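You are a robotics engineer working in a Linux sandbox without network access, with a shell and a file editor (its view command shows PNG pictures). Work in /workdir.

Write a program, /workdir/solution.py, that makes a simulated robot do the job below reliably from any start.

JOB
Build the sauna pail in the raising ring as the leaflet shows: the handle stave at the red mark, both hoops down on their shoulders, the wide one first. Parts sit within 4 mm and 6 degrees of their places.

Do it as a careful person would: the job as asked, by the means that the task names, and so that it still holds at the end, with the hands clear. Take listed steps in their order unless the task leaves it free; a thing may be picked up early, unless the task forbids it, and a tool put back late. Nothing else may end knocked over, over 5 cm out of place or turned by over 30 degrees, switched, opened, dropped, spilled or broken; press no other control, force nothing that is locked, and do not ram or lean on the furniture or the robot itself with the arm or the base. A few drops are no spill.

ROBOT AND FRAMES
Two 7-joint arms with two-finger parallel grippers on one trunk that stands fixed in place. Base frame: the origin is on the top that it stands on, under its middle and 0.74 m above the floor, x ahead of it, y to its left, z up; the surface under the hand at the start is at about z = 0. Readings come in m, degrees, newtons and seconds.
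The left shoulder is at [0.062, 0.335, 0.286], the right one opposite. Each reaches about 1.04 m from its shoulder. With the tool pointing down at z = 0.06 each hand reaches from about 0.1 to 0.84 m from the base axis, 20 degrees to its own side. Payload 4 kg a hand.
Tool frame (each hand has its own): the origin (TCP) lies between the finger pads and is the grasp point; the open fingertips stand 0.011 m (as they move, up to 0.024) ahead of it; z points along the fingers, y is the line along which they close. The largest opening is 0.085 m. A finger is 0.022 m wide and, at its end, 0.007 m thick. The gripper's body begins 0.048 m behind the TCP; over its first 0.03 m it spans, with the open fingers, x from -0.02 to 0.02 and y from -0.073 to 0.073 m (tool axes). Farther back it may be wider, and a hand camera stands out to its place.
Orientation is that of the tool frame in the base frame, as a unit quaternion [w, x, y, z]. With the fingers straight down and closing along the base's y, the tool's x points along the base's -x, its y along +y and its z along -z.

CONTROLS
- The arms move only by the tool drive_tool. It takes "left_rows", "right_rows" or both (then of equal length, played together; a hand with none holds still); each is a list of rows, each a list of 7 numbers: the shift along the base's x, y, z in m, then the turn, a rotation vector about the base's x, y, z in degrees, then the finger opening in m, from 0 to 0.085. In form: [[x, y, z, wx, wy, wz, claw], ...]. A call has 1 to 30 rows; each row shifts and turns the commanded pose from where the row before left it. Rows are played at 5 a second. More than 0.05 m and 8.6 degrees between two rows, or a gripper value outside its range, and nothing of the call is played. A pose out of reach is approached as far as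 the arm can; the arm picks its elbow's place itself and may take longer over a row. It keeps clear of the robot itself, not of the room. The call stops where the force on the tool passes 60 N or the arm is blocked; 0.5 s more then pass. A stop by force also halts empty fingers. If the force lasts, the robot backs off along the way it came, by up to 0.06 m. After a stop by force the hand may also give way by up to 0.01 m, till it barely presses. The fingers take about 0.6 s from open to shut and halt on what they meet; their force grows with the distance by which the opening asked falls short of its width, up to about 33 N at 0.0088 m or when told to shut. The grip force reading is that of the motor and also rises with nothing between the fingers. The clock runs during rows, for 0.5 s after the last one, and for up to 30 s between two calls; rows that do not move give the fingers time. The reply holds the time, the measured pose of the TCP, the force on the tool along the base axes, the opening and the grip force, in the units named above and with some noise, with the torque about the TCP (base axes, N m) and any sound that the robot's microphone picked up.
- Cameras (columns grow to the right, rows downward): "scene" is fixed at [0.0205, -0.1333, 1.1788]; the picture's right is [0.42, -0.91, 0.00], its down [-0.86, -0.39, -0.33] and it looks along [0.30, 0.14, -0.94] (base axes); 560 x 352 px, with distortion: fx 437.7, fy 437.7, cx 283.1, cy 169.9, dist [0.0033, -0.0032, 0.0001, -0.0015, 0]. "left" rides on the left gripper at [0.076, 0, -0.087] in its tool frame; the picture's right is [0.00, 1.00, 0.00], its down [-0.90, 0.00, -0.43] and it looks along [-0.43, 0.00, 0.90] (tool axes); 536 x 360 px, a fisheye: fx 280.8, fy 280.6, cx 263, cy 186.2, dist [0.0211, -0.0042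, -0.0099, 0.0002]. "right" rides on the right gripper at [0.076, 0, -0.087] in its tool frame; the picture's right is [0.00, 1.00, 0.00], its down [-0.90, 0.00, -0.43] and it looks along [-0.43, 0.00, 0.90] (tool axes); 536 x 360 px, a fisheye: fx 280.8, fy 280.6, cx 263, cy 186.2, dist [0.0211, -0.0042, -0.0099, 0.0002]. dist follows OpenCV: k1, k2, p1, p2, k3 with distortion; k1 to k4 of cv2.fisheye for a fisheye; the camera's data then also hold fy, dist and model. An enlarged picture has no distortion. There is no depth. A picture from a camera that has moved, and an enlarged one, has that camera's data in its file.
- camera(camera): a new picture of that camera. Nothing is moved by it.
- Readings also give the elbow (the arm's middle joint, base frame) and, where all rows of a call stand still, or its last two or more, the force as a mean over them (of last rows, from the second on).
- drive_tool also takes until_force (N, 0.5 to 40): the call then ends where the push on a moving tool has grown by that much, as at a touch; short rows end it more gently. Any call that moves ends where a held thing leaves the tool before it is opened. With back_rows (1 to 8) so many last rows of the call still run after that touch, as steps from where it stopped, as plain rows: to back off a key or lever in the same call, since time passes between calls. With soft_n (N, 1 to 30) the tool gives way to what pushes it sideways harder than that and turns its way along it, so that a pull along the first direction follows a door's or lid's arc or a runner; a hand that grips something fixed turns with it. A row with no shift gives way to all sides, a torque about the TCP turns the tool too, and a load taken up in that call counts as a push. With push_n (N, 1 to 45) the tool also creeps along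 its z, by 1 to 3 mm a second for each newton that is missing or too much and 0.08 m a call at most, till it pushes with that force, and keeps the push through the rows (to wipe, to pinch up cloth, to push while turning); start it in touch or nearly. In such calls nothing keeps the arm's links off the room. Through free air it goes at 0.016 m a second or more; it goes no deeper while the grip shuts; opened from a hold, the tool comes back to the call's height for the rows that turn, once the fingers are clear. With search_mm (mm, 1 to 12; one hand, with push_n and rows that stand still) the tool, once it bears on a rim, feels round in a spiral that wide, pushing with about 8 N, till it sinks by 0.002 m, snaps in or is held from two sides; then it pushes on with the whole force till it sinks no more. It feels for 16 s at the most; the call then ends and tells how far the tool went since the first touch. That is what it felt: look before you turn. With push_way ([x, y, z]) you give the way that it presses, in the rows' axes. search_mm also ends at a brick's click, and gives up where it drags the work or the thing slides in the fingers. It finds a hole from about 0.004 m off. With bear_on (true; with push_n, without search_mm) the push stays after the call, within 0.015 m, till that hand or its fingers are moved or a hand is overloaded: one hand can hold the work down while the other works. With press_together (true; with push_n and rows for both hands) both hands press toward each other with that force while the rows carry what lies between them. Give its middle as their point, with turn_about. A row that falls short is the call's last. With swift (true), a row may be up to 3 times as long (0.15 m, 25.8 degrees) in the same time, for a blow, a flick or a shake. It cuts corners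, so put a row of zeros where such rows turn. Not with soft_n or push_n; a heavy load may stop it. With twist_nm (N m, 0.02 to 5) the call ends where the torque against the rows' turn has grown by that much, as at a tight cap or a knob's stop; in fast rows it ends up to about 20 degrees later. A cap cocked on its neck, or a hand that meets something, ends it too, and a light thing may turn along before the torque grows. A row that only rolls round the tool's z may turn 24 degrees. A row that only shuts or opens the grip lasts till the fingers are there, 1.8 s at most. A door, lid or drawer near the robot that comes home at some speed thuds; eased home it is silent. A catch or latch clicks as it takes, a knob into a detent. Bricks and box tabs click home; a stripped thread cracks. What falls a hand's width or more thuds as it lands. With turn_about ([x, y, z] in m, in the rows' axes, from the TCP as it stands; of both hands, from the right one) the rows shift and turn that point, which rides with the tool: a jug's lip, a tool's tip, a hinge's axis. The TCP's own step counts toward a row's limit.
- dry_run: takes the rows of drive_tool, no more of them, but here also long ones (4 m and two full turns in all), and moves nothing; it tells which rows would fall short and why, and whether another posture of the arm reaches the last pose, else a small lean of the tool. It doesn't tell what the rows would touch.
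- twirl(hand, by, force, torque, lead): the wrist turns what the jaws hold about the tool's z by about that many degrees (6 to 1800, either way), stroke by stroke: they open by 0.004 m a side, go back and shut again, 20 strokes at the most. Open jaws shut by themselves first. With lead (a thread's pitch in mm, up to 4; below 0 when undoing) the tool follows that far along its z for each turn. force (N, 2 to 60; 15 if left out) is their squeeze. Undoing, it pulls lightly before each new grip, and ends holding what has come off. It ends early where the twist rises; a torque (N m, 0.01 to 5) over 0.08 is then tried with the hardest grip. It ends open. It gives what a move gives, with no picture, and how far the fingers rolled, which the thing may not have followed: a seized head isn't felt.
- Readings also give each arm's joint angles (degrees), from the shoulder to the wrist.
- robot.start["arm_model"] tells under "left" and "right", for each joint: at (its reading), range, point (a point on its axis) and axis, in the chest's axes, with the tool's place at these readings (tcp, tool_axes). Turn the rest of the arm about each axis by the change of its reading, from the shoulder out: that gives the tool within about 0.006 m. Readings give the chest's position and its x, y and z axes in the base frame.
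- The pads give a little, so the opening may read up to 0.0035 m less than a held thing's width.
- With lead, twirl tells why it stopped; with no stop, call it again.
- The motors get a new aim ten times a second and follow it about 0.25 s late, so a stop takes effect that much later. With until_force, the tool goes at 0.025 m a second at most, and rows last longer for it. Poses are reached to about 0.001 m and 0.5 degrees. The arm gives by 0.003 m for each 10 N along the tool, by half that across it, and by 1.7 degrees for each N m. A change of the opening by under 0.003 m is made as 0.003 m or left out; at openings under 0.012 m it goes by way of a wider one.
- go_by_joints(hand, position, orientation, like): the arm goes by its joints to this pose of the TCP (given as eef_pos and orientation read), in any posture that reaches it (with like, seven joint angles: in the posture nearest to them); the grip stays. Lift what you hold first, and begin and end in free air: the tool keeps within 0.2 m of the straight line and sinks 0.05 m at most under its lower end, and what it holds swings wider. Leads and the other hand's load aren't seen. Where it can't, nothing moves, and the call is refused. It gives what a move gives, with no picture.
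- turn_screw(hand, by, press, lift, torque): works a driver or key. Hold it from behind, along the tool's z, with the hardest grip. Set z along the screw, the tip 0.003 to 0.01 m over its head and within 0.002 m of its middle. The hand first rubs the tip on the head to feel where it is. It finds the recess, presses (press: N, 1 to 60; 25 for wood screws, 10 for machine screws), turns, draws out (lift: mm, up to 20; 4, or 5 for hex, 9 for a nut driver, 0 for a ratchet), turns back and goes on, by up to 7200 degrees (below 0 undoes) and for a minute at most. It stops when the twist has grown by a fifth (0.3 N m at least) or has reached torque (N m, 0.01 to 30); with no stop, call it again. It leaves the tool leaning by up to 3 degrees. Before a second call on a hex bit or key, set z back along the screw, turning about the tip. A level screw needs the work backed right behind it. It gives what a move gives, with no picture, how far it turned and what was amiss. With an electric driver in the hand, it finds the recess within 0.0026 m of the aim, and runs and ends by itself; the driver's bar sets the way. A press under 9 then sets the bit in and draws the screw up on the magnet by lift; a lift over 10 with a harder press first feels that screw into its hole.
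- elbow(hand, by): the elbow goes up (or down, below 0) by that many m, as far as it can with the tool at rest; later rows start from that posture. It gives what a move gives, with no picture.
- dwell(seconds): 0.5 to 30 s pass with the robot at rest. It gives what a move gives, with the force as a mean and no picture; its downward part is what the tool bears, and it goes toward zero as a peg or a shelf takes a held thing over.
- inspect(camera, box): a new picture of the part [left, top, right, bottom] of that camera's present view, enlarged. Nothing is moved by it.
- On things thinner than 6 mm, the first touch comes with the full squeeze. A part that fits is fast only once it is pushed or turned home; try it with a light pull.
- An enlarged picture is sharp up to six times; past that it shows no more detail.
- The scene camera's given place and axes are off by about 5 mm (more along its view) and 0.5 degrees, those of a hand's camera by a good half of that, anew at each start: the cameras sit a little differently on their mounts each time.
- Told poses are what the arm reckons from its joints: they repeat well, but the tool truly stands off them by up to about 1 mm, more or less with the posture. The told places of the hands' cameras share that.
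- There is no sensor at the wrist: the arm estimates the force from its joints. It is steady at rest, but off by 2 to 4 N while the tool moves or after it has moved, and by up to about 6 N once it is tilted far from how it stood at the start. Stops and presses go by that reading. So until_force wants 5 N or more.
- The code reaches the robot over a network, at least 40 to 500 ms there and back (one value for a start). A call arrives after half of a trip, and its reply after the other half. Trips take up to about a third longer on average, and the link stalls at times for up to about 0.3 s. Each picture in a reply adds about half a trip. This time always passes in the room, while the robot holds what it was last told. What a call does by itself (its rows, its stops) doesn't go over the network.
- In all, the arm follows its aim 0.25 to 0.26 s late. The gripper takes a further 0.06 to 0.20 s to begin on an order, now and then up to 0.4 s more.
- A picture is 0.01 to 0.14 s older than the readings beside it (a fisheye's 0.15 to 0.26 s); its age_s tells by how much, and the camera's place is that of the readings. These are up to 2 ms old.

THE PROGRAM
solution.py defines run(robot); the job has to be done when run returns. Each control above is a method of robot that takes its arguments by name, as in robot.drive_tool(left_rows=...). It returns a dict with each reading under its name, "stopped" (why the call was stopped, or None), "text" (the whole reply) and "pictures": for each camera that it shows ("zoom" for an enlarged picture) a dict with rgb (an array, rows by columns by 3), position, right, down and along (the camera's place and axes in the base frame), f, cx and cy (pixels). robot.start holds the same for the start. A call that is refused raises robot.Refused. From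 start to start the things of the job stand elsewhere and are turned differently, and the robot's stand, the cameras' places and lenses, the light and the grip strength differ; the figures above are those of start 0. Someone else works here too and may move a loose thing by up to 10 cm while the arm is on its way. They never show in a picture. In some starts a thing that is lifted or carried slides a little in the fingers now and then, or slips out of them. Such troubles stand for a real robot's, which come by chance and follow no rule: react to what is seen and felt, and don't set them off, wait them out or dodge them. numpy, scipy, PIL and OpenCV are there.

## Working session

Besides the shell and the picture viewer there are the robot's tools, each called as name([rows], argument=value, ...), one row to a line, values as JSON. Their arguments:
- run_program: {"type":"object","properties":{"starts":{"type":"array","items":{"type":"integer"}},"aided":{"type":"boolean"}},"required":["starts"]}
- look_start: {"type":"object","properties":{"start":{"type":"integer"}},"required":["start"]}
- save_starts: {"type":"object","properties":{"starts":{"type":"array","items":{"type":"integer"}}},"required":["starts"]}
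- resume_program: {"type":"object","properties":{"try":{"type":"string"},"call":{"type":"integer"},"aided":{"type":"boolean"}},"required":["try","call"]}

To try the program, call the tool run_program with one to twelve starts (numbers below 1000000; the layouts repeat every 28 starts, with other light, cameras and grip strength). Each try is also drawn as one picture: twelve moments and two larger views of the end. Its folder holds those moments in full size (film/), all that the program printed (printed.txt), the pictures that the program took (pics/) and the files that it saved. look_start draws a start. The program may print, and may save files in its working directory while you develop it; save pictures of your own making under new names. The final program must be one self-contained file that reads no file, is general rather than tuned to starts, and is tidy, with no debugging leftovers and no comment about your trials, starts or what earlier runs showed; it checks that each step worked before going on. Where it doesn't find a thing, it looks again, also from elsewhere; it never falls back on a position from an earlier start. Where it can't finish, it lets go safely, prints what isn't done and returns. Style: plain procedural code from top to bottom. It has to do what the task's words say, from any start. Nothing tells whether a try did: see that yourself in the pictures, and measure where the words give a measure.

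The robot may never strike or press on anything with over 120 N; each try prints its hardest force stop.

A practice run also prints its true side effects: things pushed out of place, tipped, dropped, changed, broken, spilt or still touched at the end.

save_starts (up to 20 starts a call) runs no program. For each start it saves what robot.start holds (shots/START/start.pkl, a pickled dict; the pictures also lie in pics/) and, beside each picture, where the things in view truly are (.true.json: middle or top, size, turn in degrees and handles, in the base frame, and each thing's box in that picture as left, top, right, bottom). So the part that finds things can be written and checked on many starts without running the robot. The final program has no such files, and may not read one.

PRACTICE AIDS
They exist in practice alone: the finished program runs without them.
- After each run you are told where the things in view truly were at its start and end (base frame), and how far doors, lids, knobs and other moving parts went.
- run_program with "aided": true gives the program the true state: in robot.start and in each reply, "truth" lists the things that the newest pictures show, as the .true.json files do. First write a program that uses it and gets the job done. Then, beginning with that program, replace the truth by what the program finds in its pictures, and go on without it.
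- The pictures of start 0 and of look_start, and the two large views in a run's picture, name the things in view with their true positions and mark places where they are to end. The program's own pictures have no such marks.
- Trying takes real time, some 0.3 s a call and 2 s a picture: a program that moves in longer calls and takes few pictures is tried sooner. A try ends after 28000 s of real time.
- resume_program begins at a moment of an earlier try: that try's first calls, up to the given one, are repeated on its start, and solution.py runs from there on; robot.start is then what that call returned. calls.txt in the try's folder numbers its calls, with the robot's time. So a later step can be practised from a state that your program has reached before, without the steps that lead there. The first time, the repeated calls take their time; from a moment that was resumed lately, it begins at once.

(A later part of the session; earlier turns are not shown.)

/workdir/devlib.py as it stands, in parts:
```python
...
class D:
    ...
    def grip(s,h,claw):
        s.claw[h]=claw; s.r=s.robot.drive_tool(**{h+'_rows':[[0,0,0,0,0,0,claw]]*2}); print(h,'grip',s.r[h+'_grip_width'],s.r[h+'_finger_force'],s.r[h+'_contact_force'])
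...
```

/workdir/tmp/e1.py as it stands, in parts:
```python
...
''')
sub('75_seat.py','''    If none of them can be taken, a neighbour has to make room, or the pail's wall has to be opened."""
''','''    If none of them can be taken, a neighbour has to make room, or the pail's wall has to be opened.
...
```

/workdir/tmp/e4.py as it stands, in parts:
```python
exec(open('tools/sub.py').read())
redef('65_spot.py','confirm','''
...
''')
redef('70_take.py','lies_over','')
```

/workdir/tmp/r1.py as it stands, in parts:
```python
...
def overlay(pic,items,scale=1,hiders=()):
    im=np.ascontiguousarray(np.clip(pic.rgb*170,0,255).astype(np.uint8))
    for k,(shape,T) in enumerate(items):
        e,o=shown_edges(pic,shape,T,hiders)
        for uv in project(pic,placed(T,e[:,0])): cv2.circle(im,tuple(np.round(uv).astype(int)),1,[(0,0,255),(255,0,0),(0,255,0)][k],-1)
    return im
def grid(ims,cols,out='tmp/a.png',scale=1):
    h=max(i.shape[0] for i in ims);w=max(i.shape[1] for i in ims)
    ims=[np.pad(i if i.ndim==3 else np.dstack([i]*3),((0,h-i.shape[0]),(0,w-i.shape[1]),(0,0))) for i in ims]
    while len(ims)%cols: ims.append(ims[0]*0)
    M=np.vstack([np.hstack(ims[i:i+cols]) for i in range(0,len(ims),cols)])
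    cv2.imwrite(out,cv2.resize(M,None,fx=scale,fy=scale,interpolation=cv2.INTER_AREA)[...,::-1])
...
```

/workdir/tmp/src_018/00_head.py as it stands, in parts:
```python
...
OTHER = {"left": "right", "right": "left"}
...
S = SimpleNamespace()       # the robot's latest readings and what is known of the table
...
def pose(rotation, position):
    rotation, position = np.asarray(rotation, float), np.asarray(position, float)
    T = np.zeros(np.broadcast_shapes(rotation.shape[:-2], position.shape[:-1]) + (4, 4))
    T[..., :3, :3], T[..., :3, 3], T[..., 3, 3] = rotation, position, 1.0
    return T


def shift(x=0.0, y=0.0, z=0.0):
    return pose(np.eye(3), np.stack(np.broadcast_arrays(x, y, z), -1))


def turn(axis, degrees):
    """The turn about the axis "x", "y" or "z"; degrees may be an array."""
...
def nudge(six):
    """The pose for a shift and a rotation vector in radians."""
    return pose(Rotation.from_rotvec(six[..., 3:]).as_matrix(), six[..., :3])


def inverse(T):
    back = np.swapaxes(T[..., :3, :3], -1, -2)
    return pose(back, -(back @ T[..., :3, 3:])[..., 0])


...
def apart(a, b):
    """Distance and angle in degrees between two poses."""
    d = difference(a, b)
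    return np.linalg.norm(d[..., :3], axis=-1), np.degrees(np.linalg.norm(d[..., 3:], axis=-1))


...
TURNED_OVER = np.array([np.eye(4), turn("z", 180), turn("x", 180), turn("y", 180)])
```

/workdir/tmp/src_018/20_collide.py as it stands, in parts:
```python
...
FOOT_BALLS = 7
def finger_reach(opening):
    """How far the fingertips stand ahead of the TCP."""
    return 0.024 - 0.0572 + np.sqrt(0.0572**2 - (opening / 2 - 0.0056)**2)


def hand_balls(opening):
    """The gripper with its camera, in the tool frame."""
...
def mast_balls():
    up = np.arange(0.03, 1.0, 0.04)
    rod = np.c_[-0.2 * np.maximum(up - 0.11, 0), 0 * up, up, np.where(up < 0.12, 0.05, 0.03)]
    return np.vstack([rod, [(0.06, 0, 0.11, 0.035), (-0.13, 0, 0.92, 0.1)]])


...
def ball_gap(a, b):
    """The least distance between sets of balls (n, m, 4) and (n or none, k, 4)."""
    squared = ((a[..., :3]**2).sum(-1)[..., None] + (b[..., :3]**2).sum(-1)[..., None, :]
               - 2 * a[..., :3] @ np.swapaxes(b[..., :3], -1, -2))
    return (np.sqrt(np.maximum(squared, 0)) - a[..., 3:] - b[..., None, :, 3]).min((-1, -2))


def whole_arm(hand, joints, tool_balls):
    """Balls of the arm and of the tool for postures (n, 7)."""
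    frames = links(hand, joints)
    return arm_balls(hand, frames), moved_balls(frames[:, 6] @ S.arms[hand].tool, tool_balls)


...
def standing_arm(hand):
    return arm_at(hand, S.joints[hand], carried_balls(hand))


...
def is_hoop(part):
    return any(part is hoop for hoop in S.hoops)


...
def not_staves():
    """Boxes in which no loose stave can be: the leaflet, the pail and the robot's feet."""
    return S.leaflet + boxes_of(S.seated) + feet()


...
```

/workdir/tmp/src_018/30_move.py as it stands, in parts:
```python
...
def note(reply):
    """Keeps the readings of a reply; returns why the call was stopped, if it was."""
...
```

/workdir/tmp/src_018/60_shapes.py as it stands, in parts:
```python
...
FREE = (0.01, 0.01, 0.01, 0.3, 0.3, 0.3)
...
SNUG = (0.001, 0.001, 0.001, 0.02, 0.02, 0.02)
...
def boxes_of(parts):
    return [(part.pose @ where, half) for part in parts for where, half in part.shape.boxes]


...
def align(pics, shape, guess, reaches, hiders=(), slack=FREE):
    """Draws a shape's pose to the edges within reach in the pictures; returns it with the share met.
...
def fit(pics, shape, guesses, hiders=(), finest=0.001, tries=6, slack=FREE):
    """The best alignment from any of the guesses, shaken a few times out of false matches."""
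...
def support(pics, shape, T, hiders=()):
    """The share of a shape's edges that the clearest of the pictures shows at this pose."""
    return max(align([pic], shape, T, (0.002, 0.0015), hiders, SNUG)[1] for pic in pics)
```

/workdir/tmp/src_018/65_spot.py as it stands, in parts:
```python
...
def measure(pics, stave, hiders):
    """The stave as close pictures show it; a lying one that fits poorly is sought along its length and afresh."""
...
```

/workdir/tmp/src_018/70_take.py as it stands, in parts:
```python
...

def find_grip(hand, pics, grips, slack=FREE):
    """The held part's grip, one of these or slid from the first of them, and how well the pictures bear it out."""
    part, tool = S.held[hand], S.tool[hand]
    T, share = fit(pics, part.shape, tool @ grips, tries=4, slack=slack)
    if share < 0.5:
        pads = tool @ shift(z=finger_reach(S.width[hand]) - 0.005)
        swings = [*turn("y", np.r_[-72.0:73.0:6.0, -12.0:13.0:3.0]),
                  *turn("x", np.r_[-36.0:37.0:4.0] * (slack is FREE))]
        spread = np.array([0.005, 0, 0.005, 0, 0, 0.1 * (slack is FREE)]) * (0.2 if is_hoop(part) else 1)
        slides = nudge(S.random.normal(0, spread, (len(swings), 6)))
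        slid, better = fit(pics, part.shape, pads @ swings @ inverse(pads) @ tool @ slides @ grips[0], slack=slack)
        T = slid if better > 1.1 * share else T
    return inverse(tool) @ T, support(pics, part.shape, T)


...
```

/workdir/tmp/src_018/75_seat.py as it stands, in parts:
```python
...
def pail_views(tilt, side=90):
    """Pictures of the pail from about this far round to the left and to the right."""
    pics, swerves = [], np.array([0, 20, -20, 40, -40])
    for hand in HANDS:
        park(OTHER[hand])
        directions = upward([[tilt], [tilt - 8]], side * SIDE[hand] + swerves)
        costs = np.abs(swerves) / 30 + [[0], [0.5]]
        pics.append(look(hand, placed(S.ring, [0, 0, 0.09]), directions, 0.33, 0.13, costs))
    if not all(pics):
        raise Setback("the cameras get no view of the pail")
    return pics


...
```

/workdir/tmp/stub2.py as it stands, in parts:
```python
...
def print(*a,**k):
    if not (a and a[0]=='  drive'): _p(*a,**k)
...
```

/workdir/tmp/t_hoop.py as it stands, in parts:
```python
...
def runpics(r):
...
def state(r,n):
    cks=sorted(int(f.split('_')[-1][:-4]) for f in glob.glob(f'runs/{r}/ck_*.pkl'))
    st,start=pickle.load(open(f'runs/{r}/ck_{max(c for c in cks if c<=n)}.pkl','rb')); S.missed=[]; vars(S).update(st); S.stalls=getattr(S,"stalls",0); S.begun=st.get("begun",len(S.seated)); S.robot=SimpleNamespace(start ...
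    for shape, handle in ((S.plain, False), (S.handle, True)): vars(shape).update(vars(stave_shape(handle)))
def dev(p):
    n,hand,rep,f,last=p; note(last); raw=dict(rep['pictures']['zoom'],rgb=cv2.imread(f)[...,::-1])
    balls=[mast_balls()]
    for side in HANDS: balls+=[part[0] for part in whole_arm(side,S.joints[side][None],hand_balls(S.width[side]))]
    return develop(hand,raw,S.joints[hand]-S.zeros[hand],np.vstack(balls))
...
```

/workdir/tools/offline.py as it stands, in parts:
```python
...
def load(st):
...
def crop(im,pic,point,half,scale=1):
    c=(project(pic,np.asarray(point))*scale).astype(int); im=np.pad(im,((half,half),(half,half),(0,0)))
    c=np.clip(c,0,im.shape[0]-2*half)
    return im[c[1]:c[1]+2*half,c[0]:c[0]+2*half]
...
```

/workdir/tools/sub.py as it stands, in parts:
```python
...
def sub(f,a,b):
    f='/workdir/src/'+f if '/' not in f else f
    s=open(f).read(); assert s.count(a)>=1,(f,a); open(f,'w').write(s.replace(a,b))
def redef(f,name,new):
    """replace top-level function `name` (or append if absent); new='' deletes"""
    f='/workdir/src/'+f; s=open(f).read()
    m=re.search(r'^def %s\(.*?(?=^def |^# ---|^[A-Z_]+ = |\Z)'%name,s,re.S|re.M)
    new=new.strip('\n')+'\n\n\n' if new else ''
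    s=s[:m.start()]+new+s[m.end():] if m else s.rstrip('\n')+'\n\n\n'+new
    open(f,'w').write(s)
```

```bash
cd /workdir; cat > tmp/t_ref.py <<'E'
exec(open('tmp/t_hoop.py').read())
import collections
for r in sorted(glob.glob('runs/01[678]_*')):
    r=r[5:]; C=pickle.load(open(f'runs/{r}/calls.pkl','rb'))
    n=[k for k,c in enumerate(C) if isinstance(c[2],str)]
    if len(n)<8: continue
    state(r,10**6); print(r,S.ring[:2,3].round(2),collections.Counter(C[k][2][:40] for k in n))
    seen=set()
    for k in n:
        kw=C[k][1]; hand=kw['hand']; last=[c[2] for c in C[:k] if not isinstance(c[2],str) and 'left_eef_pos' in c[2]][-1]; note(last)
        key=tuple(np.round(np.array(kw['position'])/0.04))
        if key in seen: continue
        seen.add(key)
        j=np.array(kw['like'])[None]; arm,tool=whole_arm(hand,j,hand_balls(S.width[hand])); mov=np.concatenate([arm[:,FOOT_BALLS:],tool],1)
        print('  ',k,hand,np.round(kw['position'],2),j[0].round(0),'self %.3f mast %.3f other %.3f'%(ball_gap(mov[:,12:],arm[:,:FOOT_BALLS+4])[0],ball_gap(mov,mast_balls())[0],ball_gap(mov,standing_arm(OTHER[hand]))[0]),'from',S.tool[hand][:3,3].round(2))
E
OMP_NUM_THREADS=1 python3 tmp/t_ref.py | cut -c1-190 | head -50
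```

```text
016_start24 [ 0.32 -0.06] Counter({'it found no way there; nothing moved': 13})
   242 left [0.28 0.25 0.31] [-74.  14. -78. 110. -11.  83. -82.] self 0.119 mast 0.283 other 0.544 from [0.23 0.35 0.17]
   322 right [ 0.15 -0.17  0.22] [-169.  -82.   37.  129. -146. -111.   85.] self 0.036 mast 0.153 other 0.361 from [ 0.24 -0.26  0.21]
   331 right [ 0.14 -0.2   0.25] [-169.  -72.   37.  128. -152. -108.   78.] self 0.028 mast 0.161 other 0.379 from [ 0.15 -0.18  0.21]
   332 right [ 0.14 -0.19  0.23] [-169.  -75.   40.  128. -149. -109.   80.] self 0.036 mast 0.155 other 0.367 from [ 0.15 -0.18  0.21]
   399 right [0.33 0.17 0.27] [-121.  -17. -166.  122.   69.  -28.  115.] self 0.162 mast 0.207 other 0.206 from [0.19 0.02 0.21]
018_start152 [0.32 0.14] Counter({'it found no way there; nothing moved': 31})
   102 left [0.42 0.11 0.29] [ 135.   -9.  111.  111.   -9.   48. -101.] self 0.196 mast 0.275 other 0.487 from [ 0.4  -0.06  0.33]
   237 right [ 0.26 -0.01  0.3 ] [ -89.  -10. -127.  102.  -21.   68.   36.] self 0.221 mast 0.203 other 0.306 from [ 0.34 -0.26  0.31]
   241 left [0.19 0.32 0.33] [  21.  -23.   75.  130.  -20.   88. -106.] self 0.019 mast 0.268 other 0.067 from [0.34 0.54 0.45]
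   445 right [0.35 0.07 0.27] [ 30.  36. -48.  74.  28.  83. 128.] self 0.243 mast 0.257 other 0.269 from [ 0.3  -0.07  0.32]
   446 right [ 0.32 -0.05  0.36] [-24.  16. -72.  92.  -2.  76.  45.] self 0.245 mast 0.278 other 0.389 from [ 0.3  -0.07  0.32]
   447 right [ 0.29 -0.07  0.36] [-50.   6. -84. 101. -17.  72.   4.] self 0.218 mast 0.272 other 0.390 from [ 0.3  -0.07  0.32]
018_start153 [0.22 0.19] Counter({'it found no way there; nothing moved': 105})
   109 left [0.21 0.31 0.28] [  72.   14.  131.  128.  -22.   94. -112.] self 0.016 mast 0.229 other 0.534 from [0.25 0.37 0.31]
   139 left [0.22 0.32 0.29] [  67.   15.  125.  126.  -23.   95. -126.] self 0.021 mast 0.237 other 0.534 from [0.2  0.32 0.3 ]
   279 left [ 0.31 -0.15  0.29] [ 11.  22. -40. 113. 116. -26. 103.] self 0.189 mast 0.258 other 0.231 from [0.33 0.01 0.28]
   308 right [0.21 0.17 0.28] [ -80.  -28. -129.   85.  -30.   68.   83.] self 0.268 mast 0.078 other 0.109 from [ 0.27 -0.11  0.32]
   528 left [0.05 0.57 0.3 ] [  23.  -13.  110.  106.    6.   89. -169.] self 0.109 mast 0.267 other 0.562 from [0.03 0.53 0.17]
   670 left [0.21 0.28 0.3 ] [  80.   21.  137.  127.  -24.  100. -109.] self 0.016 mast 0.189 other 0.507 from [0.22 0.32 0.28]
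   934 right [ 0.23 -0.26  0.78] [ -7. -51.  13.  97. 131. -59. -62.] self 0.235 mast 0.225 other 0.549 from [ 0.45 -0.02  0.58]
```

```bash
cd /workdir; cat > tmp/t_ho3.py <<'E'
exec(open('tmp/t_hoop.py').read())
r='018_start50'; P=runpics(r); C=pickle.load(open(f'runs/{r}/calls.pkl','rb'))
ims=[]
for study_n,shut,chk,hand,at in ((295,301,308,'left',[0.326,0.278]),(345,351,359,'right',[0.417,-0.121]),(345,351,365,'right',[0.417,-0.121])):
    state(r,study_n)
    pics=[dev(p) for p in [q for q in P if q[0]<=study_n][-2:]]
    st=min(S.loose,key=lambda s:np.linalg.norm(s.pose[:2,3]-at))
    seen=measure(pics,st,not_staves()+boxes_of([o for o in S.loose if o is not st]))
    note(C[shut][2]); seen.grip=inverse(S.tool[hand])@seen.pose; S.held[hand]=seen
    two=[q for q in P if q[0]<=chk][-2:]; pics=[dev(p) for p in two]
    tool=S.tool[hand]; part=seen; grips=seen.grip@TURNED_OVER
    pads = tool @ shift(z=finger_reach(S.width[hand]) - 0.005)
    out=[]
    for g in grips:
        sw=turn('y',S.random.uniform(-75,75,200)); sl=nudge(S.random.normal(0,[0.007,0,0.005,0,0,0.1],(200,6)))
        T,s=fit(pics,part.shape,pads@sw@inverse(pads)@tool@sl@g,finest=0.0015,tries=12); out.append((s,T))
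        print(chk,round(s,2),np.round(apart(g,inverse(tool)@T),3),[round(float(align([p],seen.shape,T,(0.002,0.0015),(),SNUG)[1]),2) for p in pics],flush=True)
    T=max(out,key=lambda o:o[0])[1]
    ims+=[cv2.resize(crop(overlay(p,[(part.shape,T)],2),p,T[:3,3],300,2),(420,420)) for p in pics]
grid(ims,3)
E
OMP_NUM_THREADS=1 python3 tmp/t_ho3.py; grep -h "check_grip ->" runs/01[678]_*/log.txt | sed -E 's/.*-> ([0-9.]+) mm ([0-9.]+) deg.*\(([0-9.]+)s\)/\1 \2 \3/' | awk '{n++; if($3>0.4)s++; if($1>7||$2>7){b++; print}} END{print n,s,b}' | tr '\n' ';'
```

```text
308 0.55 [ 0.031 45.001] [0.7, 0.68]
308 0.39 [ 0.025 49.414] [0.53, 0.22]
308 0.42 [ 0.029 47.194] [0.41, 0.49]
308 0.4 [ 0.023 20.705] [0.38, 0.37]
359 0.46 [ 0.01  21.809] [0.35, 0.63]
359 0.36 [0.005 8.103] [0.3, 0.39]
359 0.43 [ 0.01  23.531] [0.35, 0.47]
359 0.37 [ 0.015 28.543] [0.17, 0.5]
365 0.56 [ 0.009 22.429] [0.68, 0.44]
365 0.39 [ 0.008 25.942] [0.28, 0.44]
365 0.42 [ 0.009 23.918] [0.42, 0.38]
365 0.39 [ 0.005 30.001] [0.38, 0.37]
4.1 9.0 0.1;4.4 11.1 0.1;16.6 27.1 1.1;2.5 10.6 0.1;2.9 7.6 0.1;0.9 7.3 0.1;8.9 7.1 0.9;0.5 7.9 0.1;2.4 20.1 1.6;1.9 8.6 2.0;2.7 8.5 1.8;1.9 8.5 0.1;1.8 11.4 0.1;2.1 12.7 1.9;2.3 7.2 0.8;10.8 4.4 1.8;3.1 7.3 0.1;0.3 9.5 0.1;8.6 1.4 1.1;0.7 10.7 0.1;2.4 179.3 0.1;1.6 179.3 0.1;2.2 11.4 0.1;1.8 9.3 0.1;7.3 9.1 0.8;14.5 171.4 0.8;3.0 7.4 0.1;1.4 8.7 0.1;831 204 28;
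```

View /workdir/tmp/a.png

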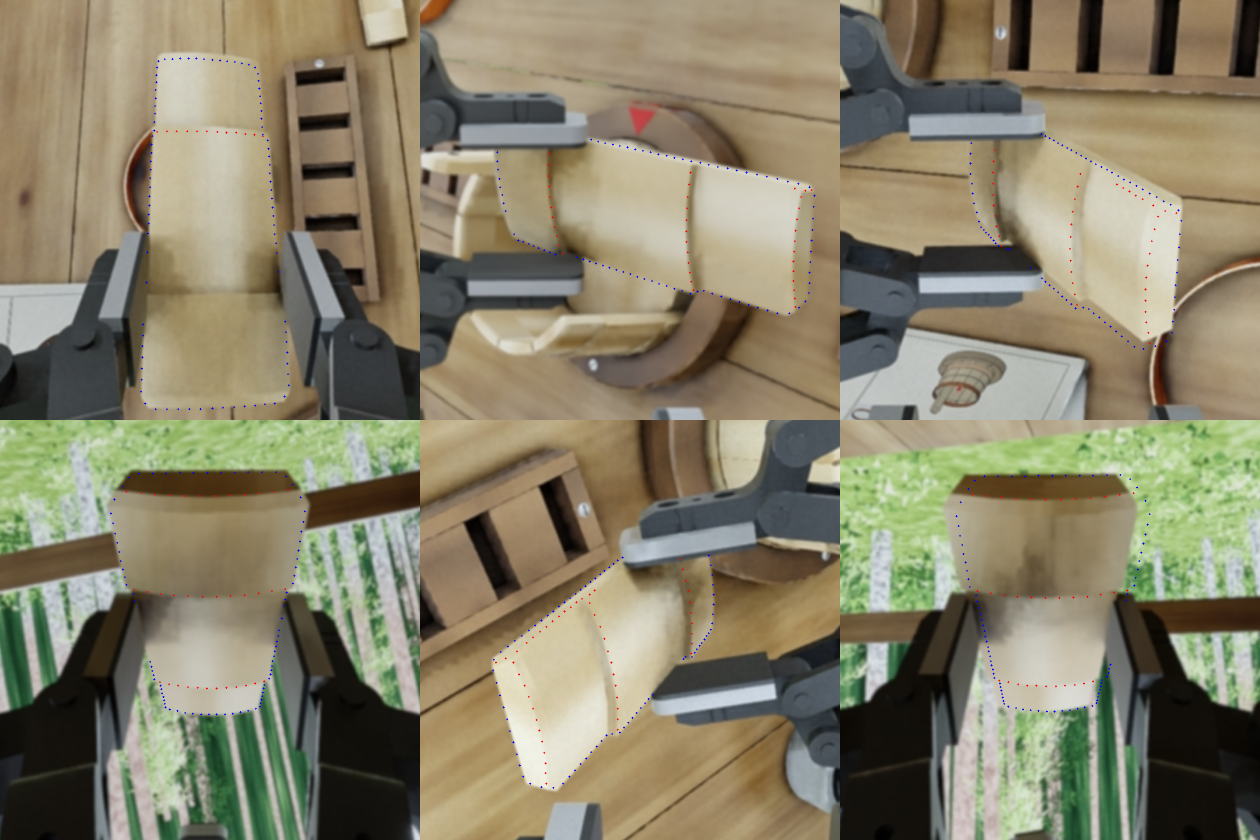

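```bash
cd /workdir; cat > tmp/t_ho4.py <<'E'
exec(open('tmp/t_hoop.py').read())
r='018_start50'; P=runpics(r); C=pickle.load(open(f'runs/{r}/calls.pkl','rb'))
var=sys.argv[1:]
for study_n,shut,chk,hand,at,ang in ((295,301,308,'left',[0.326,0.278],45),(345,351,359,'right',[0.417,-0.121],22),(345,351,365,'right',[0.417,-0.121],22)):
    state(r,study_n)
    pics=[dev(p) for p in [q for q in P if q[0]<=study_n][-2:]]
    st=min(S.loose,key=lambda s:np.linalg.norm(s.pose[:2,3]-at))
    seen=measure(pics,st,not_staves()+boxes_of([o for o in S.loose if o is not st]))
    note(C[shut][2]); seen.grip=inverse(S.tool[hand])@seen.pose; S.held[hand]=seen
    two=[q for q in P if q[0]<=chk][-2:]; pics=[dev(p) for p in two]
    tool=S.tool[hand]; part=seen; grips=seen.grip@TURNED_OVER; slack=FREE
    pads = tool @ shift(z=finger_reach(S.width[hand]) - 0.005)
    def guesses(n):
        swings = [*turn("y", np.r_[-72.0:73.0:6.0, -12.0:13.0:3.0]), *turn("x", np.r_[-36.0:37.0:4.0])]*n
        slides = nudge(S.random.normal(0, [0.005, 0, 0.005, 0, 0, 0.1], (len(swings), 6)))
        return pads @ swings @ inverse(pads) @ tool @ slides @ grips[0]
    def v1(): return fit(pics,part.shape,guesses(1),finest=0.002)[0]
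    def v2(): return fit(pics,part.shape,guesses(3),finest=0.002)[0]
    def v3():
        G=guesses(1); return fit(pics,part.shape,[fit([p],part.shape,G,finest=0.0015)[0] for p in pics],finest=0.0015,tries=0)[0]
    def v4():
        G=guesses(2); return fit(pics,part.shape,[fit([p],part.shape,G,finest=0.0015)[0] for p in pics],finest=0.0015,tries=0)[0]
    def v5():
        G=[align(pics,part.shape,g,(0.012,0.008))[0] for g in guesses(1)]; return fit(pics,part.shape,G,finest=0.002)[0]
    def v6():
        G=guesses(1); return fit(pics,part.shape,G,finest=0.002,tries=24)[0]
    for v in var:
        t0=time.time(); res=[round(float(apart(seen.grip,inverse(tool)@globals()[v]())[1])) for k in range(10)]
        print(chk,v,sum(abs(a-ang)<3 for a in res),res,round((time.time()-t0)/10,1),flush=True)
E
export OMP_NUM_THREADS=1; python3 tmp/t_ho4.py v1 v2 v5 > tmp/o1.txt & python3 tmp/t_ho4.py v3 v4 v6 > tmp/o2.txt; wait; sort -k2,2 -s tmp/o1.txt tmp/o2.txt
```

```text
308 v1 7 [45, 15, 10, 45, 43, 45, 45, 24, 45, 46] 0.5
359 v1 2 [5, 11, 18, 3, 10, 22, 9, 22, 26, 9] 0.5
365 v1 8 [20, 20, 22, 22, 22, 22, 26, 22, 16, 20] 0.5
308 v2 10 [44, 45, 45, 45, 45, 45, 43, 45, 45, 45] 1.4
359 v2 4 [22, 18, 9, 8, 9, 22, 22, 9, 22, 9] 1.4
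365 v2 4 [22, 16, 16, 30, 30, 22, 26, 28, 22, 20] 1.4
308 v3 10 [45, 45, 45, 45, 45, 45, 45, 45, 45, 45] 0.6
359 v3 4 [19, 23, 40, 23, 24, 9, 17, 22, 13, 6] 0.6
365 v3 7 [34, 22, 22, 22, 22, 22, 22, 44, 42, 22] 0.6
308 v4 10 [45, 45, 45, 45, 45, 45, 45, 45, 45, 45] 1.2
359 v4 8 [6, 23, 24, 23, 23, 24, 23, 22, 23, 26] 1.2
365 v4 10 [22, 22, 22, 22, 22, 22, 22, 22, 22, 22] 1.3
308 v5 7 [10, 45, 45, 20, 45, 45, 43, 45, 58, 45] 0.9
359 v5 7 [24, 87, 22, 24, 23, 8, 17, 24, 22, 22] 0.9
365 v5 6 [22, 17, 21, 21, 20, 25, 22, 17, 16, 22] 0.8
308 v6 6 [83, 45, 45, 22, 45, 45, 59, 56, 45, 45] 0.6
359 v6 5 [20, 10, 27, 9, 9, 22, 11, 22, 22, 22] 0.6
365 v6 8 [26, 22, 23, 24, 16, 24, 22, 22, 22, 22] 0.6
```

```bash
cd /workdir; python3 - <<'E'
exec(open('tools/sub.py').read())
redef('70_take.py','find_grip','''def slid_poses(hand, grip, slack):
    """Poses, partly random, to which the held part may have swung and slid between the pads."""
    pads = S.tool[hand] @ shift(z=finger_reach(S.width[hand]) - 0.005)
    swings = [*turn("y", np.r_[-72.0:73.0:6.0, -12.0:13.0:3.0]), *turn("x", np.r_[-36.0:37.0:4.0] * (slack is FREE))]
    spread = np.array([0.005, 0, 0.005, 0, 0, 0.1 * (slack is FREE)]) * (0.2 if is_hoop(S.held[hand]) else 1)
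    return pads @ swings @ inverse(pads) @ S.tool[hand] @ nudge(S.random.normal(0, spread, (len(swings), 6))) @ grip


def find_grip(hand, pics, grips, slack=FREE):
    """The held part's grip, one of these or slid from the first of them, and how well the pictures bear it out."""
    shape, tool = S.held[hand].shape, S.tool[hand]
    T, share = fit(pics, shape, tool @ grips, tries=4, slack=slack)
    if share < 0.5:
        rough = [fit(some, shape, slid_poses(hand, grips[0], slack), finest=0.0015, slack=slack)[0]
                 for some in [pics] + 2 * [[pic] for pic in pics]]
        slid, better = fit(pics, shape, rough, slack=slack)
        T = slid if better > 1.1 * share else T
    return inverse(tool) @ T, support(pics, shape, T)
''')
s=open('tmp/t_ho4.py').read().replace("    for v in var:","    def v0(): return tool@find_grip(hand,pics,grips)[0]\n    for v in var:")
open('tmp/t_ho4.py','w').write(s)
E
OMP_NUM_THREADS=1 python3 tmp/t_ho4.py v0; grep -n -A3 "def slid_poses" src/70_take.py | head; awk 'length>120' src/*.py
```

```text
308 v0 10 [46, 45, 45, 45, 45, 45, 45, 45, 45, 45] 2.0
359 v0 7 [22, 175, 21, 24, 22, 23, 178, 22, 176, 22] 2.1
365 v0 9 [22, 44, 22, 22, 22, 22, 22, 22, 22, 22] 2.0
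124:def slid_poses(hand, grip, slack):
125-    """Poses, partly random, to which the held part may have swung and slid between the pads."""
126-    pads = S.tool[hand] @ shift(z=finger_reach(S.width[hand]) - 0.005)
127-    swings = [*turn("y", np.r_[-72.0:73.0:6.0, -12.0:13.0:3.0]), *turn("x", np.r_[-36.0:37.0:4.0] * (slack is FREE))]
```

```bash
cd /workdir; python3 - <<'E'
exec(open('tools/sub.py').read())
sub('75_seat.py','np.array([0, 20, -20, 40, -40])','np.array([0, 20, -20, 40, -40, 60, -60])')
E
tools/mk.sh dev; rm -rf tmp/src_019; cp -r src tmp/src_019
```

```text
2320 lines
```

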